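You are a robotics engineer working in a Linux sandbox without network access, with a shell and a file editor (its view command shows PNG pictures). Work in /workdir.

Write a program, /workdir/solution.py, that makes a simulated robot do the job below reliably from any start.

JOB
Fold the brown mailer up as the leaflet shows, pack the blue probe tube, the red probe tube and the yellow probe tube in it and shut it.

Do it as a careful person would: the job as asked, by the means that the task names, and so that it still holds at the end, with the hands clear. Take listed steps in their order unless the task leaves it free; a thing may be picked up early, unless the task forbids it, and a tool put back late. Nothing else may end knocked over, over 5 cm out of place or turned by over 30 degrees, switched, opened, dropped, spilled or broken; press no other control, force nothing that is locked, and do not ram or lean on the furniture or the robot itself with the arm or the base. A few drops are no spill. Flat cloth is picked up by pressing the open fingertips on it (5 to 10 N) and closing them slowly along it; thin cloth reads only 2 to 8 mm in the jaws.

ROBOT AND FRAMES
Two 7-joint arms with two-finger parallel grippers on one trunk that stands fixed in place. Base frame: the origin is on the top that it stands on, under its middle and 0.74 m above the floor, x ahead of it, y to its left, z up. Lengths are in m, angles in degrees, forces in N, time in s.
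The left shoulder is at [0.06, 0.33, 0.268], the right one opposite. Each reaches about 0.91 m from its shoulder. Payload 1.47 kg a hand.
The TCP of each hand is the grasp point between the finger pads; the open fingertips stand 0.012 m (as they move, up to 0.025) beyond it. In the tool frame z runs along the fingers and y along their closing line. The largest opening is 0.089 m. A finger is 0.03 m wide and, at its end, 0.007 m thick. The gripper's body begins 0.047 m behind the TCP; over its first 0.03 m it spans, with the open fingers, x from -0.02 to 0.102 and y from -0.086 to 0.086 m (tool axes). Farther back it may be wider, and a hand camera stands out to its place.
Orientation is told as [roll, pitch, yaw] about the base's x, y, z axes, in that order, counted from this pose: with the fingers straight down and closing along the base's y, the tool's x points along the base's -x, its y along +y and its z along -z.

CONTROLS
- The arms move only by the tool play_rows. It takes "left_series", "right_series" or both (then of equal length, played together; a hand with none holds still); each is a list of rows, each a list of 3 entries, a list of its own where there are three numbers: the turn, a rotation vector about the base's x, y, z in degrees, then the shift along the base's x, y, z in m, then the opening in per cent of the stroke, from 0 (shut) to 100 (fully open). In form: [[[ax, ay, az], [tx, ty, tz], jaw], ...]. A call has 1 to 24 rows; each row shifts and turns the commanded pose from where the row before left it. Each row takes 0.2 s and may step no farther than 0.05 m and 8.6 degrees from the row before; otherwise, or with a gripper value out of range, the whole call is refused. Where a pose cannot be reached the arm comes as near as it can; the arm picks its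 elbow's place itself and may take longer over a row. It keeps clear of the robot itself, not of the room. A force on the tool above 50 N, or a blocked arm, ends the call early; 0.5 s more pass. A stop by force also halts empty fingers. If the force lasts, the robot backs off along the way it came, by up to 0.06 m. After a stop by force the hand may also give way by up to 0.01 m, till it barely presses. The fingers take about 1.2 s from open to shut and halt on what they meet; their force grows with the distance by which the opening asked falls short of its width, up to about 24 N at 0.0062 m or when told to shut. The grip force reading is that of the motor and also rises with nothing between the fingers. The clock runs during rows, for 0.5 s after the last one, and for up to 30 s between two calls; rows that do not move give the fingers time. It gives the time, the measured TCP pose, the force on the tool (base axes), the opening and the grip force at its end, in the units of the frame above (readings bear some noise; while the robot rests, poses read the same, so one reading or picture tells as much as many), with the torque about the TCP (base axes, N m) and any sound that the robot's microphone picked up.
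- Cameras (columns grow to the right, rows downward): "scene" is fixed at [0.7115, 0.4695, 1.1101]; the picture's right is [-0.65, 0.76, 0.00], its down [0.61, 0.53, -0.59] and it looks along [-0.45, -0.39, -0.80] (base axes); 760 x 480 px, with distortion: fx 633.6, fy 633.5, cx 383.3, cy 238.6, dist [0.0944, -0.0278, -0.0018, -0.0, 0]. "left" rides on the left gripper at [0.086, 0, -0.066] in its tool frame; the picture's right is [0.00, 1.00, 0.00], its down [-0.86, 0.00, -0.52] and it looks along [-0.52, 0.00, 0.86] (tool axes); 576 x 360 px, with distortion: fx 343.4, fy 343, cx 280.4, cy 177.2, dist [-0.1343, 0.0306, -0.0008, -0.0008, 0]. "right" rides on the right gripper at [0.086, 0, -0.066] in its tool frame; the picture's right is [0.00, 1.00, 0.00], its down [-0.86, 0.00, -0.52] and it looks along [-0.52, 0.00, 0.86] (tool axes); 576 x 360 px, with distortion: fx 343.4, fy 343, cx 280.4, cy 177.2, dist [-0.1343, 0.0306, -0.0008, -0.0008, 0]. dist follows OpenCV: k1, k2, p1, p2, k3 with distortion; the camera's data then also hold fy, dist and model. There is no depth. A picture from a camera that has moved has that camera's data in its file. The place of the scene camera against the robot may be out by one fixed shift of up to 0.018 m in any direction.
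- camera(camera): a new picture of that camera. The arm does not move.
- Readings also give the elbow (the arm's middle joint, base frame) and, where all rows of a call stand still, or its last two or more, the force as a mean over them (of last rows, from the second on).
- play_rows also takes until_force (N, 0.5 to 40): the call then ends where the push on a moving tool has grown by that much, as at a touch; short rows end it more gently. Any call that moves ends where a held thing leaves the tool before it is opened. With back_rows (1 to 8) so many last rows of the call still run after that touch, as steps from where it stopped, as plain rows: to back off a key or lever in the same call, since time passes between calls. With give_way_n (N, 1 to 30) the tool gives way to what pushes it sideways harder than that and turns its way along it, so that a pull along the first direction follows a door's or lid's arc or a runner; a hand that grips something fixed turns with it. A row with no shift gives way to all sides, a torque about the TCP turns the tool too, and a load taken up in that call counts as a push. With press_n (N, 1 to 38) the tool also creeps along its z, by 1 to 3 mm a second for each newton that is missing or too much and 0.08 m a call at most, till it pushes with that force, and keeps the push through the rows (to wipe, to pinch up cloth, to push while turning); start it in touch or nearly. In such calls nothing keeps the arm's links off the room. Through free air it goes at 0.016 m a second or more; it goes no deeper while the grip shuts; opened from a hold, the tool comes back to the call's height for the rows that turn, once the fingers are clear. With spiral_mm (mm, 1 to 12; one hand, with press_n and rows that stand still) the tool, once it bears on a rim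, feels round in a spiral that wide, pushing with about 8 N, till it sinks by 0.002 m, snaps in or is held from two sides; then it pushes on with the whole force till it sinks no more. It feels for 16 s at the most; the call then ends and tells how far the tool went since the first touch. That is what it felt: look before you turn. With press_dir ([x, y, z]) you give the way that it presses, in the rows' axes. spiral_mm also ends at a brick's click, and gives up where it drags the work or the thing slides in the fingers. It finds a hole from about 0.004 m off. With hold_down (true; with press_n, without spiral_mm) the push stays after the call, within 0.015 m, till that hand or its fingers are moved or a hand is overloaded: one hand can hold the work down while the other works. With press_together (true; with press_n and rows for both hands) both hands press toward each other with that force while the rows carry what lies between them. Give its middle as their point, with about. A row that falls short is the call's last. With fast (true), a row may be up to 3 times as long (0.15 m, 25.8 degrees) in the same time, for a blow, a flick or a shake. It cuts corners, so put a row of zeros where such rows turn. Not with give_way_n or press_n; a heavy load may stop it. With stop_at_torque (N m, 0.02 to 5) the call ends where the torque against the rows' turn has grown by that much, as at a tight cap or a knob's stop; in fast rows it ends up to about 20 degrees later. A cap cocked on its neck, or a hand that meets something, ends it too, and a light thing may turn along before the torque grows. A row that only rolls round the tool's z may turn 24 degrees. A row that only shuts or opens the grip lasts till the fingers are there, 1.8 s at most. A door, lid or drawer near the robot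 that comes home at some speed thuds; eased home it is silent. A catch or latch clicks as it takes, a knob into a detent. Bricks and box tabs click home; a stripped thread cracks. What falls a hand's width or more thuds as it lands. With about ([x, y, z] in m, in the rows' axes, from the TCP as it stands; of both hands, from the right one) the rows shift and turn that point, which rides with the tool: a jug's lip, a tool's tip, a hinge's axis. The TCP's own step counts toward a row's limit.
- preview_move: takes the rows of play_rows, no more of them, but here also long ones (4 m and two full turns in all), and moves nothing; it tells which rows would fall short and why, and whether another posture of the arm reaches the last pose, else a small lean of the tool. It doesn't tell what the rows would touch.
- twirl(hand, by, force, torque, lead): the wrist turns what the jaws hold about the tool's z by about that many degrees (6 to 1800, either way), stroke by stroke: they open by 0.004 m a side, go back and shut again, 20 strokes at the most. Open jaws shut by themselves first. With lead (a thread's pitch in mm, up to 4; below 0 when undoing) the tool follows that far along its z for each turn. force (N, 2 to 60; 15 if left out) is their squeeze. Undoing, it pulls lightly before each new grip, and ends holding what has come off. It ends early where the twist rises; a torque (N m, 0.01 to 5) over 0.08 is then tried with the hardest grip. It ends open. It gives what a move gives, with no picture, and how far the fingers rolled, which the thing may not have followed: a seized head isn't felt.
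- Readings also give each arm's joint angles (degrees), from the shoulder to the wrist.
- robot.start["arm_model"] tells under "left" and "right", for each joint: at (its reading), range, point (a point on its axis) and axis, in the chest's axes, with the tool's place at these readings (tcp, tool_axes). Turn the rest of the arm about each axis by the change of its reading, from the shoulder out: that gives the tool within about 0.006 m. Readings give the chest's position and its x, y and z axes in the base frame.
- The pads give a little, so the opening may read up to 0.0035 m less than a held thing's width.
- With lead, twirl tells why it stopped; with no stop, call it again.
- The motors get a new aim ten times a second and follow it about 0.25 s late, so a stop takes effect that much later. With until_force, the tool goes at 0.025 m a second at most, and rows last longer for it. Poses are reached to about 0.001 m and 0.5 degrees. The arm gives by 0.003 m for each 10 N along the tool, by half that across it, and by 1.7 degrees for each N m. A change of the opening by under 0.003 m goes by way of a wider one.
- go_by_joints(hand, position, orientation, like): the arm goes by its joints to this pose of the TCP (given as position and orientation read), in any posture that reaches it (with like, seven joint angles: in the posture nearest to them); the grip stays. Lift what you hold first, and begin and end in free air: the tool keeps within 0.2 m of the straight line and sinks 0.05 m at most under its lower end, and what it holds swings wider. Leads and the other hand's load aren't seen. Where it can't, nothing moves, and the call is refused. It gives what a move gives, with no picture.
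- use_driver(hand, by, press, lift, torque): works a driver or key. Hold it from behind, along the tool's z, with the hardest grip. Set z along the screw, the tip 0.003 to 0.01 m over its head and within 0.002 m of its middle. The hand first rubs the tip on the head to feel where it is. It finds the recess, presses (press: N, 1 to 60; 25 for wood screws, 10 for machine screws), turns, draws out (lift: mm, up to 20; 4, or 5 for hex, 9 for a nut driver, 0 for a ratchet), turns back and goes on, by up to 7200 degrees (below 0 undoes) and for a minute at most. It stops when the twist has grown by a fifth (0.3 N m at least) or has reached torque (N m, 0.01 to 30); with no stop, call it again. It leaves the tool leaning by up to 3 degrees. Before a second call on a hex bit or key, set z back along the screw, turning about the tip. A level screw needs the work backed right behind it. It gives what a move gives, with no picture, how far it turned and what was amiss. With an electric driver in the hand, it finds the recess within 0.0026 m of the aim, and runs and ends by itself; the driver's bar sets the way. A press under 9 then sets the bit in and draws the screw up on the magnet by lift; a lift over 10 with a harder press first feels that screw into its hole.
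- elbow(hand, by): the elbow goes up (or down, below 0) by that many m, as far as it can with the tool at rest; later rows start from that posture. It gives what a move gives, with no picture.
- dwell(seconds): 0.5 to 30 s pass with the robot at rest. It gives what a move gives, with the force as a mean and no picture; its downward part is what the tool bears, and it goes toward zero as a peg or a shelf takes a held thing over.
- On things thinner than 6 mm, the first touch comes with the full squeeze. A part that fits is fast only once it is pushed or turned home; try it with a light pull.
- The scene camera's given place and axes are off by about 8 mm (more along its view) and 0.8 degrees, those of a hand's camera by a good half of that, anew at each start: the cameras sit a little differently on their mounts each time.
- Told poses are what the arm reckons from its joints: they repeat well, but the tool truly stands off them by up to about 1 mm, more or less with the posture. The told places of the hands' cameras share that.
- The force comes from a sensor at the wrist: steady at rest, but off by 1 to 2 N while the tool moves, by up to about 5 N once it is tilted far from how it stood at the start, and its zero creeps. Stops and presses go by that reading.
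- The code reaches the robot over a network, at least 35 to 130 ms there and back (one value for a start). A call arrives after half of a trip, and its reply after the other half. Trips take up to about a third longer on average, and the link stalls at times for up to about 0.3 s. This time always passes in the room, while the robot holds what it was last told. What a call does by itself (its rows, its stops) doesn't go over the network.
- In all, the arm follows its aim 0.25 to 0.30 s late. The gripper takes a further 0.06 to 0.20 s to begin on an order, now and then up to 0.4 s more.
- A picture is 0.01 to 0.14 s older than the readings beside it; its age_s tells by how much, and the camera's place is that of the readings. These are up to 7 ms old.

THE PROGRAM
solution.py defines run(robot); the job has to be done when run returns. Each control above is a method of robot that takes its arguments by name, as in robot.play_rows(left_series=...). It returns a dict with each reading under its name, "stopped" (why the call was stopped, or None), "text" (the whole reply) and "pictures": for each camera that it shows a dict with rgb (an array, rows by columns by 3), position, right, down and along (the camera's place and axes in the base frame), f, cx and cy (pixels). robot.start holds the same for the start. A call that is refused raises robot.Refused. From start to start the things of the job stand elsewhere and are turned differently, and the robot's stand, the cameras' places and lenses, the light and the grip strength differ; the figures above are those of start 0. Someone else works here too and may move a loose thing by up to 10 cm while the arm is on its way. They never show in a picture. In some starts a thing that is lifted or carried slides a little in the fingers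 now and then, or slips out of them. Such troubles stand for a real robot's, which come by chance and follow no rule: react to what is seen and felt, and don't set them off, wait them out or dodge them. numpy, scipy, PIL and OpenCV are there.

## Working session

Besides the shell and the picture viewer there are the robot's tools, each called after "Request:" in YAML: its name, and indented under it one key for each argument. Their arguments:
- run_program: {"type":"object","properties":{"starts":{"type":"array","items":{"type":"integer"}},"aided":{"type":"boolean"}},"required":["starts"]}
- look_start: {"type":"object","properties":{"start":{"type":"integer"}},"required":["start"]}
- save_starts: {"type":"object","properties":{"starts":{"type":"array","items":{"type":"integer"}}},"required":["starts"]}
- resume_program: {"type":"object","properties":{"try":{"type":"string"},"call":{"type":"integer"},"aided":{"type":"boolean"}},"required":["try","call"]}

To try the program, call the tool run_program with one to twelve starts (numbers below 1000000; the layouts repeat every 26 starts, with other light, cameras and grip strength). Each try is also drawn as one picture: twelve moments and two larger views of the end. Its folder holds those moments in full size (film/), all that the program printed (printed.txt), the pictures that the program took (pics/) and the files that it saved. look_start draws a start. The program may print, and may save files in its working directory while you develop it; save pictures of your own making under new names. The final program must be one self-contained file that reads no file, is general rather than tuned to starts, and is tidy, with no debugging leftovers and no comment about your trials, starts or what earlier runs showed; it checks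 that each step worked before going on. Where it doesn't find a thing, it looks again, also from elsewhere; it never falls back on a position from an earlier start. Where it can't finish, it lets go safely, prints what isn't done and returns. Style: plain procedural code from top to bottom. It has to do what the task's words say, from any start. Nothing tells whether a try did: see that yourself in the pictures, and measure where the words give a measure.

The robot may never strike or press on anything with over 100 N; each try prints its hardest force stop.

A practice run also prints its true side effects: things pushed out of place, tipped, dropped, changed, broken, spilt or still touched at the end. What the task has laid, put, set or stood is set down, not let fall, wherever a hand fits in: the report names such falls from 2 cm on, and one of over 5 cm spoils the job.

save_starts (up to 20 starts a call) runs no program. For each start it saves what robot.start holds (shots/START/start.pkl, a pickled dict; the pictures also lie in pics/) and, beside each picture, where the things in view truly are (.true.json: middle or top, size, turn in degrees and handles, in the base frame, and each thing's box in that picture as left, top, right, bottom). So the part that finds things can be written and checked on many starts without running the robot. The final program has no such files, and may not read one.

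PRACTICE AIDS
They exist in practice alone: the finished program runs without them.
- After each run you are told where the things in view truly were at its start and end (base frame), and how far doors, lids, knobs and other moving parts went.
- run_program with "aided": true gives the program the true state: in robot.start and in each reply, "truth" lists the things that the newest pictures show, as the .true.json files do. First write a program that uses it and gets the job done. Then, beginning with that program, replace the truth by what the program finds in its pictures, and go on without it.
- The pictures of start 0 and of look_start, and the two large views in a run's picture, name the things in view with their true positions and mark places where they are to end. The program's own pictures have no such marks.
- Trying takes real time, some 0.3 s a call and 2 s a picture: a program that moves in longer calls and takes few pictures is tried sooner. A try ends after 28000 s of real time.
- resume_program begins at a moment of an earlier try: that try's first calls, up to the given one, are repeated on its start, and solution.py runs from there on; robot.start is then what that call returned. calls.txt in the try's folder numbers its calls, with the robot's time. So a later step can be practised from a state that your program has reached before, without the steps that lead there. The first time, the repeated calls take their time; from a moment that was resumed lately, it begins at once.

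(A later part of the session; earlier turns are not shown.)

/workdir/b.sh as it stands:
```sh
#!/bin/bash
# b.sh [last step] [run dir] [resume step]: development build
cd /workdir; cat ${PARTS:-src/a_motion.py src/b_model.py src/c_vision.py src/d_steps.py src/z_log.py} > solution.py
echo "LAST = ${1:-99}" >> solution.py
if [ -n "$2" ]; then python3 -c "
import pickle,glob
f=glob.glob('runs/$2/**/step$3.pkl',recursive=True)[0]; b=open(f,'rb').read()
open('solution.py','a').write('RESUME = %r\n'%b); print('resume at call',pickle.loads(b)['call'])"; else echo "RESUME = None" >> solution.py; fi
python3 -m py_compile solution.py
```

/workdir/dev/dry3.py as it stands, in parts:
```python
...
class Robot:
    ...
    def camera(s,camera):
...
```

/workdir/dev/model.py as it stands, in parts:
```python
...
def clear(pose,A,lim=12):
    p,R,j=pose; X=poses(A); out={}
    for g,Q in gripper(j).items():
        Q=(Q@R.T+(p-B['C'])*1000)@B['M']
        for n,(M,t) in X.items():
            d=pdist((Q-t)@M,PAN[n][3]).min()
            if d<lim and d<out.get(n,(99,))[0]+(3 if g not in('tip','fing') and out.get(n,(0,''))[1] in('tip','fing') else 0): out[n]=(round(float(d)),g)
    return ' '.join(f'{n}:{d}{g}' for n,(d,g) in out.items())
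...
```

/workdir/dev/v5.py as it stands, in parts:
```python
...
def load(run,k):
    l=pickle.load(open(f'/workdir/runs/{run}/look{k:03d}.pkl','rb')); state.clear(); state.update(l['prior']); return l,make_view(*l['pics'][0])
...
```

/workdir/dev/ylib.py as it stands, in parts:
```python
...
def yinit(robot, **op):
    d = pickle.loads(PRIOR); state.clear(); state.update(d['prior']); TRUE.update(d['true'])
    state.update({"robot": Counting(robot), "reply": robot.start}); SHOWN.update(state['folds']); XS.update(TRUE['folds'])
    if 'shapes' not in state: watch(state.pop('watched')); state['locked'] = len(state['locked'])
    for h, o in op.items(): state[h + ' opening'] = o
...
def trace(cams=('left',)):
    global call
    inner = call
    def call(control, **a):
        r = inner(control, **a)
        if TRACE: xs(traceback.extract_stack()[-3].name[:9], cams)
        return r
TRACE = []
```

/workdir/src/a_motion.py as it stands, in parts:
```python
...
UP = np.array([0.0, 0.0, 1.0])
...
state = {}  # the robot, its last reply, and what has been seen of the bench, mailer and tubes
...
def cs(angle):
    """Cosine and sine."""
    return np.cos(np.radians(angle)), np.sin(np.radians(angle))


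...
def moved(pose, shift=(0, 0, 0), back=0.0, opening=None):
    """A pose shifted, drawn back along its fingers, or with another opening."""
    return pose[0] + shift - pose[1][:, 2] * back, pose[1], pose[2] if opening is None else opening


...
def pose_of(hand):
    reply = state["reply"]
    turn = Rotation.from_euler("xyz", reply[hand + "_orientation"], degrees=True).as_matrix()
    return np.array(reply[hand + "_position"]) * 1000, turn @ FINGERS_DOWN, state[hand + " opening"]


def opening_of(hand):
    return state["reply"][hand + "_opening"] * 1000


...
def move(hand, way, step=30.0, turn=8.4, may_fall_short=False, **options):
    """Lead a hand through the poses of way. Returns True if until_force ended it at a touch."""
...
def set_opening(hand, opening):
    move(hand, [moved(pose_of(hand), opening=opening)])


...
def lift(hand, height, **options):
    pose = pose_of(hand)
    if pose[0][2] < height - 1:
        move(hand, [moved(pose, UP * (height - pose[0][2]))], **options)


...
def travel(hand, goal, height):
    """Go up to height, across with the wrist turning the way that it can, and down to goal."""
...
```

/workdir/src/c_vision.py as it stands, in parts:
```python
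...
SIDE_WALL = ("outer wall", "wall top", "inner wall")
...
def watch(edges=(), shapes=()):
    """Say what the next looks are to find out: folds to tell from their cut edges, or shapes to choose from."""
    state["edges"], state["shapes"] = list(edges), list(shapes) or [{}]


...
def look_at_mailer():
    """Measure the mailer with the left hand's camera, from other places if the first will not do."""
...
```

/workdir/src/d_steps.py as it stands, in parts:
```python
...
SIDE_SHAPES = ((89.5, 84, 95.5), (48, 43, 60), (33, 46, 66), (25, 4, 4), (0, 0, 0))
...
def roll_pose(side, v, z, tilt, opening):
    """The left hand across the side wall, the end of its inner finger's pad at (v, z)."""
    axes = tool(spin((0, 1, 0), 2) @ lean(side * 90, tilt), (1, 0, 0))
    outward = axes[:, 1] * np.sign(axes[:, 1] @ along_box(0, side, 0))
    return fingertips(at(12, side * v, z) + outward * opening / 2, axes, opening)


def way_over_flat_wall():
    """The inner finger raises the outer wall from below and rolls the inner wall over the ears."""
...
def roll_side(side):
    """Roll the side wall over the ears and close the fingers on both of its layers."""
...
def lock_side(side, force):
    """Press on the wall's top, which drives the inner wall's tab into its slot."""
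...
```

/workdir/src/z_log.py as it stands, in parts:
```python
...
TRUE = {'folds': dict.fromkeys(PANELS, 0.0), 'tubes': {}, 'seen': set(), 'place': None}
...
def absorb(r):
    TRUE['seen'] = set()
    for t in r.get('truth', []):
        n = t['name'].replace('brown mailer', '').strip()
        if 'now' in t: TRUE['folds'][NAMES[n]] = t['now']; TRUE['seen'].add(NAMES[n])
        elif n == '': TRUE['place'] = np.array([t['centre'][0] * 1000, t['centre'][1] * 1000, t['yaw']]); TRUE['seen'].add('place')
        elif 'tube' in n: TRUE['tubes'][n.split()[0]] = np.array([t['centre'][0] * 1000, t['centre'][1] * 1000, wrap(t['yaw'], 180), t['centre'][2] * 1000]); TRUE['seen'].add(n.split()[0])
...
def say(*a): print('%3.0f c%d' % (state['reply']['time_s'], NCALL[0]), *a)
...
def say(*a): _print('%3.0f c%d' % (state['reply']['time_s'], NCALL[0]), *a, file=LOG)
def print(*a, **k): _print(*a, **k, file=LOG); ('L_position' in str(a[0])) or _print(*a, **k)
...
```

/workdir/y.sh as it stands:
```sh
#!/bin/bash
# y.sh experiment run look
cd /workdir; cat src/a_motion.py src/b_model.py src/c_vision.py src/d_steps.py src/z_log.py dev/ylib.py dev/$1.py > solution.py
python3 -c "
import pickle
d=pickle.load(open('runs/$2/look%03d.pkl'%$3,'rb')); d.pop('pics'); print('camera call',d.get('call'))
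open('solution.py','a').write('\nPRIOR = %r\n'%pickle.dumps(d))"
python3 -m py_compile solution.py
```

View /workdir/v/a.jpg

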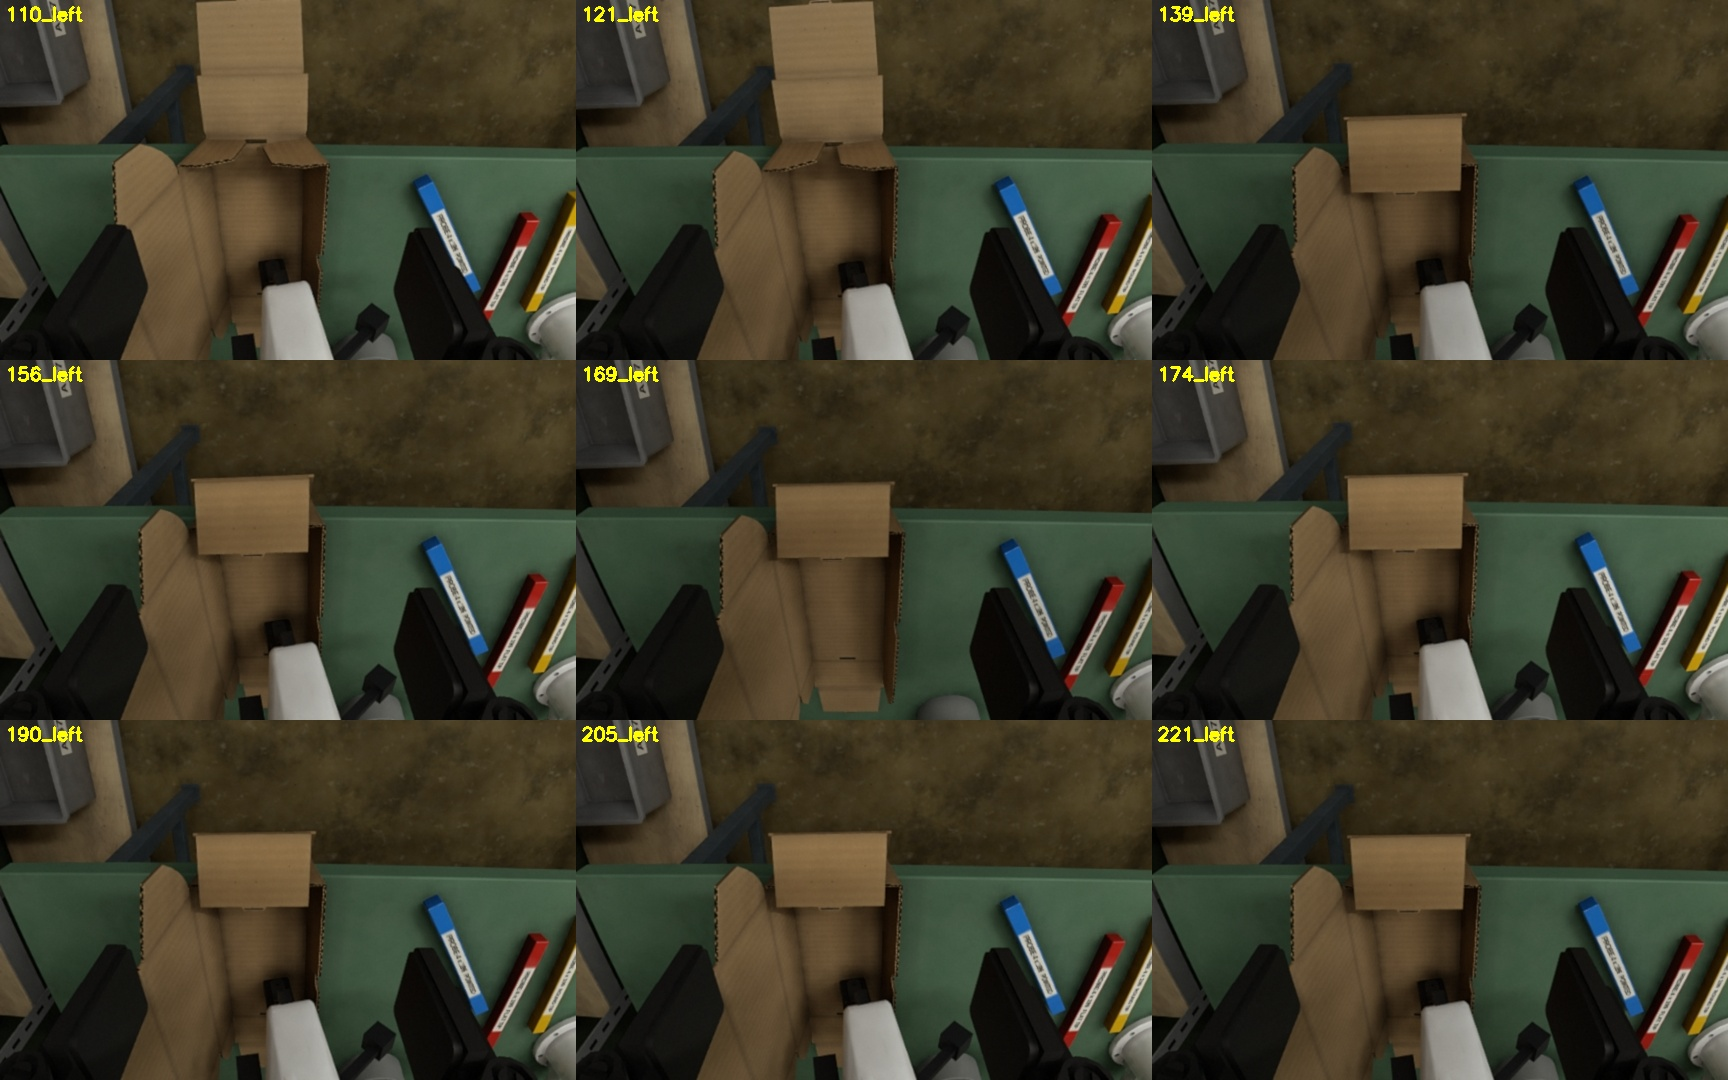

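```bash
cd /workdir; mkdir -p src_061; cp src/* src_061/; cat dev/ylib.py; ls dev; cat src/a_motion.py; cat last.sh
```

```text
LAST = 99; RESUME = None
def yinit(robot, **op):
    d = pickle.loads(PRIOR); state.clear(); state.update(d['prior']); TRUE.update(d['true'])
    state.update({"robot": Counting(robot), "reply": robot.start}); SHOWN.update(state['folds']); XS.update(TRUE['folds'])
    if 'shapes' not in state: watch(state.pop('watched')); state['locked'] = len(state['locked'])
    for h, o in op.items(): state[h + ' opening'] = o
XS = {}
def xs(tag='', cams=('left',), hand='left'):
    for c in cams: absorb(state['robot'].camera(camera=c))
    r = state['reply']; d = []
    for k, v in TRUE['folds'].items():
        if abs(v - XS.get(k, 0)) > 0.6: XS[k] = v; d.append(f'{short(k)}={v:.1f}')
    o, M = box_frame(); e = TRUE['place'] - state['place']; e[2] = wrap(e[2])
    say(tag, *d, 'F', ints(np.array(r[hand + '_contact_force']) @ M), 'o %.1f' % opening_of(hand), 'tcp', *np.round((pose_of(hand)[0] - o) @ M, 1), '|', ints(np.r_[(np.r_[e[:2], 0] @ M)[:2], e[2]]))
def trace(cams=('left',)):
    global call
    inner = call
    def call(control, **a):
        r = inner(control, **a)
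        if TRACE: xs(traceback.extract_stack()[-3].name[:9], cams)
        return r
TRACE = []
cast.py
col.py
col2.py
d_steps_old.py
dry.py
dry2.py
dry3.py
e1.py
e10.py
e11.py
e12.py
e13.py
e14.py
e15.py
e16.py
e17.py
e18.py
e19.py
e2.py
e20.py
e21.py
e22.py
e23.py
e24.py
e25.py
e26.py
e3.py
e30.py
e4.py
e5.py
e6.py
e7.py
e8.py
e9.py
ed.py
g1.py
g2.py
gap.py
ik.py
kin.py
lib0.py
lib1.py
lib2.py
m1.py
m2.py
model.py
o1.py
o2.py
p1.py
pl.py
t1.py
util.py
v1.py
v2.py
v3.py
v4.py
v5.py
v6.py
v7.py
vt.py
wing.py
x1.py
x2.py
x3.py
x4.py
xlib.py
y1.py
y2.py
ylib.py
z_truth_old.py
"""Fold the brown mailer up, pack the three probe tubes in it and shut it.

The right hand turns the mailer on the bench, holds it down and packs the tubes; the left hand
looks and folds. All is found by fitting the shapes of mailer and tubes to the hand cameras' pictures.

Lengths are in mm and angles in degrees. A hand's pose is (TCP, tool axes, opening). The mailer's
own axes are u (toward its front wall), v (along its length) and z (up); a side is 1 or -1 by v.
"""
import re

import cv2
import numpy as np
from scipy.spatial.transform import Rotation

UP = np.array([0.0, 0.0, 1.0])
FINGERS_DOWN = np.diag([-1.0, 1.0, -1.0])
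STROKE = 88.8
ARM_BASE = {"left": np.array([60.0, 330.0]), "right": np.array([60.0, -330.0])}
# Where each hand waits, and the elbow-up posture that it takes there.
REST = {"left": ((510, 220, 330), (14, -3, 0, 104, 0, 79, 14)),
        "right": ((420, -220, 250), (17, -19, 0, 132, 0, 66, 17))}
# The middle of the range of directions into which each wrist can turn its camera.
WRIST_MIDDLE = {"left": -30.0, "right": 70.0}
OVER_LID = 240.0  # the height at which a hand clears the open lid

state = {}  # the robot, its last reply, and what has been seen of the bench, mailer and tubes


class Trouble(Exception):
    """A step did not go as planned."""


# ---------------------------------------------------------------- geometry

def cs(angle):
    """Cosine and sine."""
    return np.cos(np.radians(angle)), np.sin(np.radians(angle))


def wrap(angle, period=360.0):
    return (angle + period / 2) % period - period / 2


def unit(vector):
    return np.asarray(vector, float) / np.linalg.norm(vector)


def spin(axis, angle):
    return Rotation.from_rotvec(unit(axis) * angle, degrees=True).as_matrix()


def lean(azimuth, tilt):
    """The direction that leans from upright by tilt toward azimuth."""
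    (ca, sa), (ct, st) = cs(azimuth), cs(tilt)
    return np.array([ca * st, sa * st, ct])


def tool_axes(back, camera):
    """Tool axes with the wrist toward back and the hand's camera toward camera."""
    z = -unit(back)
    x = unit(camera - z * np.dot(camera, z))
    return np.stack([x, np.cross(z, x), z], 1)


def fingertips(point, axes, opening=0.0, x=0.0):
    """The pose that puts the fingers' ends (x along their width) at point."""
    beyond = np.sqrt(55.0 ** 2 - (opening / 2 - 9) ** 2) - 30
    return point - axes @ (x, 0, beyond), axes, opening


def moved(pose, shift=(0, 0, 0), back=0.0, opening=None):
    """A pose shifted, drawn back along its fingers, or with another opening."""
    return pose[0] + shift - pose[1][:, 2] * back, pose[1], pose[2] if opening is None else opening


def box_frame(place=None):
    """The mailer's origin and axes at a place (x, y, yaw), by default where it was last seen."""
    x, y, yaw = state["place"] if place is None else place
    c, s = cs(yaw)
    return np.array([x, y, 0.0]), np.array([[s, c, 0], [-c, s, 0], [0, 0, 1.0]])


def at(u, v, z):
    """A point given in the mailer's axes, in the base frame."""
    origin, axes = box_frame()
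    return origin + axes @ (u, v, z)


def along_box(u, v, z):
    return box_frame()[1] @ (u, v, z)


def tool(back, camera):
    """tool_axes, for directions given in the mailer's axes."""
    return tool_axes(along_box(*back), along_box(*camera))


# ---------------------------------------------------------------- moving the arms

def pose_of(hand):
    reply = state["reply"]
    turn = Rotation.from_euler("xyz", reply[hand + "_orientation"], degrees=True).as_matrix()
    return np.array(reply[hand + "_position"]) * 1000, turn @ FINGERS_DOWN, state[hand + " opening"]


def opening_of(hand):
    return state["reply"][hand + "_opening"] * 1000


def call(control, **arguments):
    """Use one of the robot's controls and keep its reply."""
    robot = state["robot"]
    try:
        reply = getattr(robot, control)(**arguments)
    except robot.Refused as refusal:
        raise Trouble(f"{control} was refused: {refusal}")
    state["reply"] = reply
    state["clicks"] += "click" in reply["text"]
    return reply


def in_steps(start, way, step, turn):
    """The poses of way, with as many between them as keep each row short."""
    poses = []
    for goal in way:
        twist = Rotation.from_matrix(goal[1] @ start[1].T).as_rotvec()
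        count = max(np.linalg.norm(goal[0] - start[0]) / step, np.degrees(np.linalg.norm(twist)) / turn, 1)
        for k in np.linspace(0, 1, int(np.ceil(count)) + 1)[1:]:
            poses.append((start[0] + k * (goal[0] - start[0]),
                          Rotation.from_rotvec(k * twist).as_matrix() @ start[1], goal[2]))
        start = goal
    return poses


def move(hand, way, step=30.0, turn=8.4, may_fall_short=False, **options):
    """Lead a hand through the poses of way. Returns True if until_force ended it at a touch."""
    while way:
        start = pose_of(hand)
        poses = in_steps(start, way, step, turn)
        batch, way = poses[:24], poses[24:]
        rows = [[Rotation.from_matrix(b[1] @ a[1].T).as_rotvec(degrees=True).tolist(),
                 ((b[0] - a[0]) / 1000).tolist(), float(np.clip(100 * b[2] / STROKE, 0, 100))]
                for a, b in zip([start] + batch, batch)]
        reply = call("play_rows", **{hand + "_series": rows}, **options)
        text = reply["text"]
        stop = re.search(r"stopped in row (\d+)[^\n]*", text)
        row = min(int(stop.group(1)), len(batch)) if stop else len(batch)
        state[hand + " opening"] = batch[row - 1][2]
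        if stop and "held thing left" in stop.group(0):
            way = batch[row - 1:] + way
        elif stop and "as much as was asked" in stop.group(0):
            return True
        elif reply["stopped"] or "out of reach" in text:
            if may_fall_short:
                break
            raise Trouble(f"the {hand} hand " + (stop.group(0) if stop else "could not reach its goal"))
    return False


def set_opening(hand, opening):
    move(hand, [moved(pose_of(hand), opening=opening)])


def wait(seconds):
    call("dwell", seconds=seconds)


def lift(hand, height, **options):
    pose = pose_of(hand)
    if pose[0][2] < height - 1:
        move(hand, [moved(pose, UP * (height - pose[0][2]))], **options)


def camera_azimuth(hand, axes):
    middle = WRIST_MIDDLE[hand]
    return middle + wrap(np.degrees(np.arctan2(axes[1, 0], axes[0, 0])) - middle)


def travel(hand, goal, height):
    """Go up to height, across with the wrist turning the way that it can, and down to goal."""
    start = pose_of(hand)
    a, b = (moved(p, UP * max(0, height - p[0][2]), opening=goal[2]) for p in (start, goal))
    first, last = camera_azimuth(hand, a[1]), camera_azimuth(hand, b[1])
    way = [moved(a, opening=start[2]), b]
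    if abs(last - first) > 100:
        halfway = tool_axes(-a[1][:, 2] - b[1][:, 2], lean((first + last) / 2, 90))
        way.insert(1, ((a[0] + b[0]) / 2, halfway, goal[2]))
        move(hand, way, step=48)
        raise_elbow(hand)
        way = []
    move(hand, way + [goal], step=48)


def raise_elbow(hand):
    call("elbow", hand=hand, by=0.3)


def go_to_rest(hand):
    """Bring a hand to where it waits; there the arm takes its usual posture again."""
    position, posture = REST[hand]
    goal = (np.array(position, float), tool_axes(UP, lean(0, 90)), state[hand + " opening"])
    if np.linalg.norm(pose_of(hand)[0] - goal[0]) < 3:
        return
    lift(hand, 220 if hand == "left" else OVER_LID + 20, may_fall_short=True)
    call("go_by_joints", hand=hand, position=(goal[0] / 1000).tolist(), orientation=[0, 0, 180], like=list(posture))


def press(hand, force, rows=5, stay=False):
    """Push straight down with force; with stay, keep pushing until the hand is moved again."""
    still = [[[0, 0, 0], [0, 0, 0], 100 * state[hand + " opening"] / STROKE]] * rows
    call("play_rows", **{hand + "_series": still}, press_n=force, press_dir=[0, 0, -1], hold_down=stay)


def touch_down(hand, pose, slack=5.0):
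    """Come down to pose from above until the fingers touch, and check the height of the touch."""
    for force in (3, 6):
        touched = move(hand, [moved(pose, UP * -8)], step=5, until_force=force)
        if touched and abs(pose_of(hand)[0][2] - pose[0][2]) < slack:
            return
    raise Trouble(f"the {hand} hand did not touch down at the expected height")

#!/bin/bash
# last.sh [n pics] [cols] [w]
cd /workdir; d=$(ls -d runs/* | sort -V | tail -1); echo $d; cut -c1-250 $d/printed.txt | tail -${4:-80}; cd dev; python3 -c "
from util import *
f=sorted([x for x in glob.glob('../$d/pics/*.png') if not os.path.basename(x).startswith('000')])
if f: sheet(f[-${1:-9}:],cols=${2:-3},w=${3:-576})"
```

```bash
cd /workdir; grep -h -i -E "thick|heard|ow[+-]" runs/055_*/log.txt runs/056_*/log.txt | grep -c . ; for d in runs/055_* runs/056_*; do echo "$d: $(grep -E 'thick|heard|ow[+-]=' $d/log.txt | sed -E 's/^ *[0-9]+ c[0-9]+ //; s/heard: //; s/L[0-9]+ [-0-9,]+//' | cut -c1-40 | tr '\n' '|' | cut -c1-330)"; done
```

```text
97
runs/055_start53: thick 9.3|click 31|thick 9.3|click 31|
runs/055_start55: thick 9.7|click 31|thick 9.7|click |
runs/055_start56: thick 9.7| ow+=52 wt+=43 iw+=60|thick 9.2|click 31|thick 9.2|click |
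runs/055_start58: thick 9.2|click |thick 9.6|click 31|
runs/055_start60: thick 9.7|click 31|thick 9.2|click |
runs/055_start61: thick 9.6|click 31|thick 9.6|click |
runs/055_start62: thick 9.6|click 31|thick 9.6|click |
runs/055_start64: thick 9.6|click 31|thick 9.2|click |
runs/055_start65: thick 9.6|click 31|
runs/055_start66: thick 9.5|click 31|thick 9.2|click 31|
runs/055_start68: thick 9.3|click 31|thick 9.6|click |
runs/055_start69: thick 9.6| ow+=51 wt+=43 iw+=60|thick 9.3|thick 9.6|click 38|thick 9.6|click |
runs/056_start57: thick 9.5|click 31|thick 9.5|click |
runs/056_start70: thick 9.5|click 31|thick 9.5|click 31|
runs/056_start72: 
runs/056_start73: thick 9.4|click 31|thick 9.7|click |
runs/056_start74: thick 9.3| ow+=52 wt+=43 iw+=60|thick 9.6|click 31|thick 9.6|click |
runs/056_start75: thick 9.2|click 31|thick 9.2|click |
runs/056_start76: thick 9.7|click 31|thick 9.4|click |
runs/056_start77: thick 9.5|click 31|thick 9.1|click |
runs/056_start80: thick 9.5|click 31|thick 9.5|click |
runs/056_start81: thick 9.6|click 31|thick 9.1|click |
runs/056_start91: thick 9.6|click 31|thick 9.2|click |
runs/056_start94: thick 9.6|click 31|thick 9.3|click |
```

```bash
cd /workdir; ./b.sh 4; echo "MOST_FAILS = 0" >> solution.py; for d in 055_start56 055_start69 056_start74; do echo == $d; head -22 runs/$d/log.txt | cut -c1-150; done; cat dev/y1.py dev/y2.py
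```

```text
== 055_start56
 31 c20 185,163,88 bench 348.0 418.0
While folding the front wall: the right hand stopped in row 4 (right hand): the force on the tool passed its limit at 50 N (the readings are from afte
 48 c26 in fold_front_wall carry move
L_position: [0.51, 0.2199, 0.3297]; L_contact_force: [0.0, 0.1, 0.2]; R_position: [0.2157, 0.1267, 0.015]; R_contact_force: [0.4, -0.6, 1.8]
 60 c36 L9 211,165,90 moved 26,2,1
 77 c47 L10 267,169,92 moved -28,4,3
100 c58 L12 268,171,92 front=81
155 c81 L14 256,159,-89 back=84
184 c96 L15 256,146,-0 back=80
213 c105 L16 257,149,1 front=74 fe+=90 be+=84
236 c114 L17 257,151,2 front=80 back=84
254 c119 thick 9.7
272 c129 L18 259,151,1 ow+=52 wt+=43 iw+=60
285 c133 thick 9.2
297 c140 heard: click 31
338 c161 L20 231,129,205 front=89 be+=90
372 c174 L21 231,132,206 fe-=78 be-=75
392 c181 thick 9.2
401 c187 heard: click 
435 c203 L23 232,133,205 fe-=90 be-=90 w-=93
489 c226 L25 255,140,2 w+=84
500 c232 L27 blue 135,-117,-18 sh0.53 err 0,0,-0
== 055_start69
 31 c20 192,215,78 bench 298.0 468.0
 49 c29 L9 227,219,80 moved -29,4,2
 73 c40 L11 226,221,80 front=81
130 c63 L13 228,148,-89 back=82
189 c87 L15 236,149,1 front=74 back=77 fe+=87 be+=84
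212 c96 L16 235,153,2 front=80 back=85
231 c102 thick 9.6
248 c112 L17 237,152,1 ow+=51 wt+=43 iw+=60
262 c116 thick 9.3
293 c130 thick 9.6
306 c137 heard: click 38
While folding the first side: the left hand stopped in row 2 (right hand): the force on the tool passed its limit at 50 N (the readings are from after
306 c138 in <lambda> fold_side lock_side move
L_position: [0.3538, 0.1363, 0.0892]; L_contact_force: [-0.5, 0.3, 1.3]; R_position: [0.1853, 0.1355, 0.0292]; R_contact_force: [-0.3, -1.0, 0.6]
384 c178 L22 232,129,205 front=90 be+=90
418 c191 L23 232,132,206 fe-=81 be-=78
438 c198 thick 9.6
447 c204 heard: click 
483 c220 L25 233,133,205 fe-=90 be-=90 w-=93
535 c243 L27 236,142,2 w+=84
577 c269 in b(16,0)
589 c275 in b(-10,-1)
== 056_start74
 31 c20 163,161,91 bench 348.0 468.0
 52 c29 L9 243,170,95 moved -50,9,4
 62 c38 L11 267,173,96 moved -11,3,1
 86 c49 L13 267,175,96 front=81
142 c73 L15 258,177,-89 back=82
199 c97 L17 253,158,1 front=74 back=76 fe+=87 be+=84
223 c106 L18 253,160,1 front=80 back=83
240 c111 thick 9.3
257 c121 L19 255,160,1 ow+=52 wt+=43 iw+=60
272 c126 thick 9.6
283 c133 heard: click 31
325 c154 L21 233,128,205 front=89 be+=90
358 c167 L22 234,130,206 fe-=81 be-=84
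378 c174 thick 9.6
387 c180 heard: click 
421 c196 L24 235,131,205 fe-=90 be-=90 w-=93
477 c219 L26 256,142,3 w+=84
507 c237 in b(15,2)
519 c243 in b(-13,1)
542 c257 in b(-14,2) r(15,0)
554 c263 in b(-33,2) r(-14,1)
589 c285 in b(-34,0) r(-14,0) y(15,-2)
def run(robot):
    yinit(robot); look_at_mailer(); trace(('scene', 'left')); TRACE.append(1); side = -1
    roll_side(side)
    for force in (24, 38):
        lock_side(side, force)
def run(robot):
    yinit(robot); look_at_mailer(); side = -1
    parts = [(part, side) for part in SIDE_WALL]
    watch(shapes=[dict(zip(parts, folds)) for folds in ((89.5, 84, 95.5), (48, 43, 60), (33, 46, 66), (25, 4, 4), (0, 0, 0))])
    way = way_over_flat_wall() + [(86, 48, 4, 40), (90, 36, 2, 33), (95, 27, 0, 26), (100, 23, 0, 21), (104, 23, 0, 16), (106, 27, 0, 14)]
    way = [roll_pose(side, *step) for step in way]
    travel("left", moved(way[0], UP * 50), 0); move("left", way[:4]); move("left", way[4:], step=10); wait(4)
    set_opening('left', 27); lift('left', 115); lock_side(side, 24); look_at_mailer(); xs('sprung')
    EASE[0] = 1.9; trace(); TRACE.append(1)
    roll_side(side); lock_side(side, 24); look_at_mailer()
```

Request:
run_program:
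  starts: [119]
  aided: true

```text
start 119: the program ran to its end; ended at 350 s after 162 calls; force stops 0; side effects: none; picture: runs/062_start119/film.png
truly, at the start (base frame, m): brown mailer middle [0.219, 0.167, 0.002], turned 57.0 degrees; blue probe tube middle [0.234, -0.066, 0.009], turned -147.0 degrees; brown mailer inside top [0.216, 0.169, 0.003], turned 57.0 degrees; red probe tube middle [0.175, -0.166, 0.009], turned -179.0 degrees; yellow probe tube middle [0.206, -0.229, 0.009], turned -174.0 degrees; brown mailer right front ear middle [0.358, 0.239, 0.002], turned to -0.0 degrees (shut 90.0, open 0.0); brown mailer front wall middle [0.284, 0.124, 0.002], turned to 0.0 degrees (shut 90.0, open 0.0); brown mailer right outer wall middle [0.3, 0.291, 0.002], turned to -0.0 degrees (shut 90.0, open 0.0); brown mailer right wall top middle [0.318, 0.319, 0.002], turned to -0.0 degrees (shut 90.0, open 0.0); brown mailer right inner wall middle [0.336, 0.346, 0.002], turned to 0.0 degrees (shut 90.0, open 0.0); brown mailer right back ear middle [0.229, 0.324, 0.002], turned to 0.0 degrees (shut 90.0, open 0.0); brown mailer back wall middle [0.153, 0.21, 0.002], turned to -0.0 degrees (shut 90.0, open 0.0); brown mailer left front ear middle [0.208, 0.01, 0.002], turned to -0.0 degrees (shut 90.0, open 0.0); brown mailer left outer wall middle [0.137, 0.042, 0.002], turned to -0.0 degrees (shut 90.0, open 0.0); brown mailer right lid wing middle [0.16, 0.36, 0.002], turned to 0.0 degrees (shut 90.0, open 0.0); brown mailer lid middle [0.089, 0.252, 0.002], turned to -0.0 degrees (shut 90.0, open 0.0)
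truly, at the end (base frame, m): brown mailer middle [0.254, 0.155, 0.002], turned 1.0 degrees; blue probe tube middle [0.243, -0.074, 0.009], turned -146.0 degrees; brown mailer inside top [0.253, 0.159, 0.003], turned 1.0 degrees; red probe tube middle [0.175, -0.166, 0.009], turned -179.0 degrees; yellow probe tube middle [0.206, -0.229, 0.009], turned -174.0 degrees; brown mailer right lid wing middle [0.382, 0.222, 0.107], turned to 3.5 degrees (shut 90.0, open 0.0); brown mailer tuck flap middle [0.252, 0.232, 0.179], turned to 0.9 degrees (shut 90.0, open 0.0); brown mailer right inner wall middle [0.384, 0.157, 0.064], turned to 69.1 degrees (shut 90.0, open 0.0); brown mailer right wall top middle [0.411, 0.158, 0.05], turned to 40.4 degrees (shut 90.0, open 0.0); brown mailer right back ear middle [0.371, 0.19, 0.033], turned to 84.8 degrees (shut 90.0, open 0.0); brown mailer right outer wall middle [0.392, 0.157, 0.024], turned to 50.0 degrees (shut 90.0, open 0.0); brown mailer lid middle [0.252, 0.222, 0.107], turned to 1.0 degrees (shut 90.0, open 0.0); brown mailer right front ear middle [0.371, 0.124, 0.033], turned to 88.0 degrees (shut 90.0, open 0.0); brown mailer back wall middle [0.253, 0.209, 0.031], turned to 80.2 degrees (shut 90.0, open 0.0); brown mailer front wall middle [0.254, 0.101, 0.03], turned to 80.3 degrees (shut 90.0, open 0.0); brown mailer left lid wing middle [0.123, 0.219, 0.106], turned to 0.1 degrees (shut 90.0, open 0.0)
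truly, parts that move: brown mailer right front ear turns from 90 (shut) to 0 (open) degrees: -0 at the start, -9 to 160.2 on the way, 88 at the end; brown mailer front wall turns from 90 (shut) to 0 (open) degrees: 0 at the start, 0 to 139.2 on the way, 80.3 at the end; brown mailer right outer wall turns from 90 (shut) to 0 (open) degrees: -0 at the start, -0.2 to 90.4 on the way, 50 at the end; brown mailer right wall top turns from 90 (shut) to 0 (open) degrees: -0 at the start, -0 to 69.9 on the way, 40.4 at the end; brown mailer right inner wall turns from 90 (shut) to 0 (open) degrees: 0 at the start, 0 to 116.4 on the way, 69.1 at the end; brown mailer right back ear turns from 90 (shut) to 0 (open) degrees: 0 at the start, -12.6 to 150.1 on the way, 84.8 at the end; brown mailer back wall turns from 90 (shut) to 0 (open) degrees: -0 at the start, -0.5 to 142.1 on the way, 80.2 at the end; brown mailer left front ear turns from 90 (shut) to 0 (open) degrees: -0 at the start, -9 to 0.2 on the way, -0.5 at the end
While folding the first side: the side wall does not stay locked.
GIVEN UP
```

```bash
cd /workdir; cat runs/062_start119/log.txt | cut -c1-160; ls runs/062_start119/*.pkl | tr '\n' ' '; sed -n 1,75p src/b_model.py
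```

```text
 31 c20 220,167,57 bench 348.0 468.0
 50 c29 L9 298,164,63 moved -52,-3,7 sh0.68
 76 c42 L12 296,167,64 front=81/80
106 c57 L13 281,258,-90 sh0.73
130 c64 L14 276,260,-88 back=82/82
186 c87 L16 257,158,1 front=74/74 back=76/75 fe+=87/91 be+=84
210 c96 L17 257,159,1 front=80/80 back=83/82
229 c102 thick 9.1
245 c112 L18 257,159,1 ow+=49 wt+=44 iw+=61
258 c116 thick 9.1
288 c130 thick 9.1
319 c144 thick 9.1
While folding the first side: the side wall does not stay locked.
336 c154 in fold_side
L_position: [0.4336, 0.1437, 0.2398]; L_contact_force: [0.1, -0.2, 0.1]; R_position: [0.2041, 0.1439, 0.0291]; R_contact_force: [1.3, -1.9, 20.7]
GIVEN UP
runs/062_start119/look001.pkl runs/062_start119/look002.pkl runs/062_start119/look003.pkl runs/062_start119/look004.pkl runs/062_start119/look005.pkl runs/062_start119/look006.pkl runs/062_start119/look007.pkl runs/062_start119/look008.pkl runs/062_start119/look009.pkl runs/062_start119/look010.pkl runs/062_start119/look011.pkl runs/062_start119/look012.pkl runs/062_start119/look013.pkl runs/062_start119/look014.pkl runs/062_start119/look015.pkl runs/062_start119/look016.pkl runs/062_start119/look017.pkl runs/062_start119/look018.pkl runs/062_start119/look019.pkl runs/062_start119/look020.pkl runs/062_start119/look021.pkl runs/062_start119/step0.pkl runs/062_start119/step1.pkl runs/062_start119/step2.pkl runs/062_start119/step3.pkl 
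# ---------------------------------------------------------------- the mailer's shape

def panel_table():
    """For each panel: the panel that it hangs on, its hinge (point, axis) and its flat outline."""
    notch = [(107.5 - 10 * np.cos(a), 10 * np.sin(a)) for a in np.linspace(-np.pi / 2, np.pi / 2, 7)]
    table = {
        "floor": (None, None, None, [(-49, -119), (49, -119), (49, 119), (-49, 119)]),
        "front": ("floor", (49, 0), (0, -1), [(49, -116), (107.5, -116), *notch, (107.5, 116), (49, 116)]),
        "back": ("floor", (-49, 0), (0, 1), [(-49, -116), (-108, -116), (-108, 116), (-49, 116)]),
        "lid": ("back", (-108, 0), (0, 1), [(-108, -108.5), (-203, -108.5), (-203, 108.5), (-108, 108.5)]),
        "tuck": ("lid", (-203, 0), (0, 1), [(-203, -104.5), (-236, -104.5), (-250, -98.5), (-256, -84.5),
                                            (-256, 84.5), (-250, 98.5), (-236, 104.5), (-203, 104.5)]),
    }
    ear = [(52, 116), (105, 116), (105, 138), (90, 161.5), (52, 161.5)]
    for side in (1, -1):
        for name, parent, hinge, outline in (
                ("front ear", "front", 116, ear),
                ("back ear", "back", 116, [(-u, v) for u, v in ear]),
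                ("outer wall", "floor", 119, [(-51, 119), (51, 119), (51, 178), (-51, 178)]),
                ("wall top", ("outer wall", side), 178, [(-47, 178), (47, 178), (47, 185), (-47, 185)]),
                ("inner wall", ("wall top", side), 185, [(-47, 185), (47, 185), (44, 243.5), (9, 243.5), (9, 246),
                                                         (-9, 246), (-9, 243.5), (-44, 243.5)]),
                ("wing", "lid", 108.5, [(-110, 108.5), (-114, 120), (-124, 134), (-138, 148), (-153, 159.5),
                                        (-180, 159.5), (-197, 108.5)])):
            table[name, side] = (parent, (0, side * hinge), (side, 0), [(u, side * v) for u, v in outline])
    return table


PANELS = panel_table()
CARD = 3.0
TUBE_LENGTH, TUBE_WIDTH = 204.0, 18.0


def panel_frames(folds):
    """Turn and shift that take each flat panel to its place in the mailer's axes."""
    frames = {"floor": (np.eye(3), np.zeros(3))}
    for name, (parent, point, axis, _) in PANELS.items():
        if parent:
            turn, shift = frames[parent]
            fold, hinge = spin((*axis, 0), folds[name]), np.array([*point, CARD / 2])
            frames[name] = (turn @ fold, shift + turn @ (hinge - fold @ hinge))
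    return frames


def rim_samples(outline, spacing):
    """Points along a flat outline, and the outward direction at each."""
    corners = np.array(outline, float)
    following = np.roll(corners, -1, 0)
    sense = np.sign(np.sum(corners[:, 0] * following[:, 1] - corners[:, 1] * following[:, 0]))
    points, outward = [], []
    for a, b in zip(corners, following):
        count = max(1, round(np.linalg.norm(b - a) / spacing))
        for k in (np.arange(count) + 0.5) / count:
            points.append([*(a + k * (b - a)), CARD / 2])
            outward.append(sense * unit([b[1] - a[1], a[0] - b[0], 0]))
    return np.array(points), np.array(outward)


def rim_points(folds, spacing=15.0):
    """Points along the outlines of all panels, in the mailer's axes."""
    frames = panel_frames(folds)
    return np.concatenate([rim_samples(PANELS[name][3], spacing)[0] @ turn.T + shift
                           for name, (turn, shift) in frames.items()])


# ---------------------------------------------------------------- room to turn the mailer

def distance_to_tube(points, tube):
    axis = np.array(cs(tube[2]))
    offset = points[..., :2] - tube[:2]
    along = np.clip(offset @ axis, -TUBE_LENGTH / 2, TUBE_LENGTH / 2)
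    return np.linalg.norm(offset - along[..., None] * axis, axis=-1) - TUBE_WIDTH / 2
```

```bash
cd /workdir; cat > dev/y3.py <<'E'
def run(robot):
    yinit(robot); side = 1; look_at_mailer(); trace(('scene', 'left')); TRACE.append(1)
    say('true', *np.round(TRUE['place'], 1), 'est', *np.round(state['place'], 1))
    watch(shapes=[{(part, side): fold for part, fold in zip(SIDE_WALL, shape)} for shape in SIDE_SHAPES])
    way = way_over_flat_wall()
    way += [(86, 48, 4, 40), (90, 36, 2, 33), (95, 27, 0, 26), (100, 23, 0, 21), (104, 23, 0, 16), (108, 25, 0, 12)]
    way = [roll_pose(side, *step) for step in way]
    travel("left", moved(way[0], UP * 50), 0)
    move("left", way[:4])
    move("left", way[4:-3], step=10)
    for w in way[-3:]: move("left", [w], step=10)
    move("left", [moved(roll_pose(side, 110.5, 27, 0, 10), opening=0)])
    thickness = opening_of("left")
    set_opening("left", thickness - 1.8)
    for _ in range(3): move("left", [moved(pose_of("left"), UP * -4.3)], step=2, until_force=28)
    set_opening("left", 27)
    lift("left", 115)
    lock_side(side, 31)
E
./y.sh y3 062_start119 17; python3 -c "
import json,glob
f=sorted(glob.glob('shots/*/pics/*scene*.true.json')+glob.glob('shots/*/*scene*.true.json'))[0]; print(f); print(str(json.load(open(f)))[:1200])"
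```

```text
camera call 96
shots/0/pics/000_scene.true.json
{'time_s': 0.0, 'things': [{'name': 'brown mailer', 'centre': [0.207, 0.118, 0.002], 'size': [0.238, 0.098, 0.003], 'yaw': 102.0, 'tilt': 0, 'foot_top_z': [0.0, 0.003], 'box': [354, 270, 485, 362]}, {'name': 'blue probe tube', 'centre': [0.084, -0.105, 0.009], 'size': [0.204, 0.018, 0.018], 'yaw': 178.0, 'tilt': 0, 'foot_top_z': [0.0, 0.018], 'box': [342, 189, 411, 247]}, {'name': 'brown mailer inside', 'top': [0.203, 0.117, 0.003], 'size': [0.194, 0.071], 'yaw': 102.0}, {'name': 'red probe tube', 'centre': [0.188, -0.213, 0.009], 'size': [0.204, 0.018, 0.018], 'yaw': 176.0, 'tilt': 0, 'foot_top_z': [0.0, 0.018], 'box': [269, 190, 345, 248]}, {'name': 'yellow probe tube', 'centre': [0.219, -0.29, 0.009], 'size': [0.204, 0.018, 0.018], 'yaw': -180.0, 'tilt': 0, 'foot_top_z': [0.0, 0.018], 'box': [234, 207, 269, 239]}, {'name': 'brown mailer left front ear', 'centre': [0.311, -0.001, 0.002], 'handles': [[0.31, -0.017, 0.002]], 'moves': 'turns', 'axis': [-0.98, -0.2, 0.0], 'pivot': [0.309, 0.021, 0.002], 'now': -0.0, 'shut_open': [90.0, 0.0], 'box': [326, 299, 354, 329]}, {'name': 'brown mailer front wall', 'centre': [0.284, 0.134, 0.002], 'moves': 'turns', 'axis': [0.2, -0.98, 0.0], 
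```

Request:
resume_program:
  try: "062_start119"
  call: 96
  aided: true

```text
start 119: the program ran to its end; ended at 251 s after 56 calls; force stops 0; side effects: mailer is still touched; picture: runs/063_start119/film.png
truly, at the start (base frame, m): brown mailer middle [0.219, 0.167, 0.002], turned 57.0 degrees; blue probe tube middle [0.234, -0.066, 0.009], turned -147.0 degrees; brown mailer inside top [0.216, 0.169, 0.003], turned 57.0 degrees; red probe tube middle [0.175, -0.166, 0.009], turned -179.0 degrees; yellow probe tube middle [0.206, -0.229, 0.009], turned -174.0 degrees; brown mailer right front ear middle [0.358, 0.239, 0.002], turned to -0.0 degrees (shut 90.0, open 0.0); brown mailer front wall middle [0.284, 0.124, 0.002], turned to 0.0 degrees (shut 90.0, open 0.0); brown mailer right outer wall middle [0.3, 0.291, 0.002], turned to -0.0 degrees (shut 90.0, open 0.0); brown mailer right wall top middle [0.318, 0.319, 0.002], turned to -0.0 degrees (shut 90.0, open 0.0); brown mailer right inner wall middle [0.336, 0.346, 0.002], turned to 0.0 degrees (shut 90.0, open 0.0); brown mailer right back ear middle [0.229, 0.324, 0.002], turned to 0.0 degrees (shut 90.0, open 0.0); brown mailer back wall middle [0.153, 0.21, 0.002], turned to -0.0 degrees (shut 90.0, open 0.0); brown mailer left front ear middle [0.208, 0.01, 0.002], turned to -0.0 degrees (shut 90.0, open 0.0); brown mailer left outer wall middle [0.137, 0.042, 0.002], turned to -0.0 degrees (shut 90.0, open 0.0); brown mailer right lid wing middle [0.16, 0.36, 0.002], turned to 0.0 degrees (shut 90.0, open 0.0); brown mailer lid middle [0.089, 0.252, 0.002], turned to -0.0 degrees (shut 90.0, open 0.0)
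truly, at the end (base frame, m): brown mailer middle [0.258, 0.158, 0.002], turned 1.0 degrees; blue probe tube middle [0.243, -0.074, 0.009], turned -146.0 degrees; brown mailer inside top [0.258, 0.162, 0.003], turned 1.0 degrees; red probe tube middle [0.175, -0.166, 0.009], turned -179.0 degrees; yellow probe tube middle [0.206, -0.229, 0.009], turned -174.0 degrees; brown mailer front wall middle [0.259, 0.105, 0.03], turned to 81.0 degrees (shut 90.0, open 0.0); brown mailer back wall middle [0.257, 0.211, 0.031], turned to 81.8 degrees (shut 90.0, open 0.0); brown mailer left front ear middle [0.122, 0.102, 0.029], turned to -0.6 degrees (shut 90.0, open 0.0); brown mailer right lid wing middle [0.386, 0.223, 0.107], turned to 3.5 degrees (shut 90.0, open 0.0); brown mailer left outer wall middle [0.109, 0.155, 0.002], turned to 0.1 degrees (shut 90.0, open 0.0); brown mailer right wall top middle [0.374, 0.16, 0.061], turned to 81.1 degrees (shut 90.0, open 0.0); brown mailer lid middle [0.257, 0.221, 0.107], turned to 1.2 degrees (shut 90.0, open 0.0); brown mailer right outer wall middle [0.377, 0.16, 0.031], turned to 89.5 degrees (shut 90.0, open 0.0); brown mailer left wall top middle [0.076, 0.155, 0.002], turned to 0.0 degrees (shut 90.0, open 0.0); brown mailer right inner wall middle [0.37, 0.16, 0.033], turned to 98.1 degrees (shut 90.0, open 0.0); brown mailer right front ear middle [0.374, 0.128, 0.032], turned to 89.5 degrees (shut 90.0, open 0.0)
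truly, parts that move: brown mailer right front ear turns from 90 (shut) to 0 (open) degrees: -0 at the start, -9 to 160.2 on the way, 89.5 at the end; brown mailer front wall turns from 90 (shut) to 0 (open) degrees: 0 at the start, 0 to 139.2 on the way, 81 at the end; brown mailer right outer wall turns from 90 (shut) to 0 (open) degrees: -0 at the start, -0.2 to 90.4 on the way, 89.5 at the end; brown mailer right wall top turns from 90 (shut) to 0 (open) degrees: -0 at the start, -0 to 81.7 on the way, 81.1 at the end; brown mailer right inner wall turns from 90 (shut) to 0 (open) degrees: 0 at the start, 0 to 110.5 on the way, 98.1 at the end; brown mailer right back ear turns from 90 (shut) to 0 (open) degrees: 0 at the start, -12.6 to 150.1 on the way, 90 at the end; brown mailer back wall turns from 90 (shut) to 0 (open) degrees: -0 at the start, -0.5 to 142.1 on the way, 81.8 at the end; brown mailer left front ear turns from 90 (shut) to 0 (open) degrees: -0 at the start, -9 to 0.2 on the way, -0.6 at the end
```

```bash
cd /workdir; d=$(ls -d runs/* | sort -V | tail -1); cat $d/log.txt | cut -c1-200
```

```text
211 c2 true 255.0 158.0 2.0 est 256.7 159.3 1.5
215 c5 travel F 0,0,0 o 45.1 tcp 12.8 260.8 118.2 | 1,-2,1
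218 c8 run F 0,0,0 o 45.1 tcp 12.6 266.9 -31.4 | 1,-2,1
223 c11 run be+=90.0 ow+=90.4 wt+=6.9 iw+=5.8 F 1,1,1 o 44.8 tcp 12.2 147.9 107.9 | 1,-2,1
227 c14 run back=81.8 ow+=89.1 wt+=81.7 iw+=72.7 F 1,-1,1 o 26.4 tcp 12.4 107.1 51.9 | 0,-2,1
229 c17 run fe+=89.1 wt+=80.6 iw+=83.8 F 0,-1,-0 o 19.5 tcp 12.9 110.2 47.9 | 0,-2,1
231 c20 run wt+=78.1 iw+=91.0 F 1,-1,0 o 20.0 tcp 12.7 112.4 48.2 | 0,-2,1
232 c23 run wt+=71.3 iw+=102.7 F -1,-3,0 o 13.1 tcp 13.1 113.4 49.1 | 0,-2,1
234 c26 run ow+=89.9 wt+=69.6 iw+=110.5 F 0,-3,-3 o 9.1 tcp 12.9 115.3 50.7 | 0,-1,1
234 c26 thick 9.1
236 c29 set_openi F 0,-1,-1 o 9.1 tcp 12.9 115.3 50.6 | 0,-1,1
237 c32 run F 0,-5,6 o 9.1 tcp 12.9 115.4 50.6 | 0,-1,1
238 c35 run wt+=70.8 iw+=109.3 F -2,-8,15 o 9.1 tcp 13.2 115.7 50.0 | 0,-1,1
240 c38 run wt+=72.7 iw+=107.5 F 1,-4,5 o 9.1 tcp 13.7 115.9 42.1 | 0,0,1
242 c41 set_openi iw+=106.4 F 0,0,-0 o 27.2 tcp 13.6 115.8 42.0 | 0,0,1
243 c44 lift F 0,0,-0 o 27.2 tcp 13.6 114.9 113.1 | 0,0,1
245 c47 lock_side F 0,0,0 o 0.0 tcp 11.1 114.0 96.8 | 0,0,1
247 c50 lock_side wt+=74.2 iw+=104.8 F 0,0,1 o 0.0 tcp 11.5 113.7 90.0 | 0,0,1
249 c51 heard: click 31
249 c53 lock_side ow+=89.3 wt+=81.2 iw+=98.0 F -7,-11,30 o 0.0 tcp 13.0 114.8 88.2 | 1,1,-0
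251 c56 lock_side F 0,0,-0 o 0.0 tcp 10.9 182.3 145.5 | 1,1,-0
```

```bash
cd /workdir; cat >> dev/ylib.py <<'E'
def tab(side=1):
    f = TRUE['folds']; a = f['outer wall', side]; b = a + f['wall top', side]; c = b + f['inner wall', side]
    p = np.array([119, 1.5]) + 59 * np.array(cs(a)) + 7 * np.array(cs(b)) + 61 * np.array(cs(c))
    return 'tab %.1f %.1f' % tuple(p)
_xs = xs
SIDE = [1]
def xs(tag='', cams=('left',), hand='left'):
    for c in cams: absorb(state['robot'].camera(camera=c))
    _xs(tag + ' ' + tab(SIDE[0]), (), hand)
E
cat > dev/y3.py <<'E'
def run(robot):
    yinit(robot); side = 1; look_at_mailer(); trace(('scene', 'left')); TRACE.append(1)
    watch(shapes=[{(part, side): fold for part, fold in zip(SIDE_WALL, shape)} for shape in SIDE_SHAPES])
    for _ in range(2):
        roll_side(side)
        lock_side(side, 31)
        TRACE.clear(); look_at_mailer(); TRACE.append(1)
        if state['clicks']: break
E
./y.sh y3 062_start119 17
```

```text
camera call 96
```

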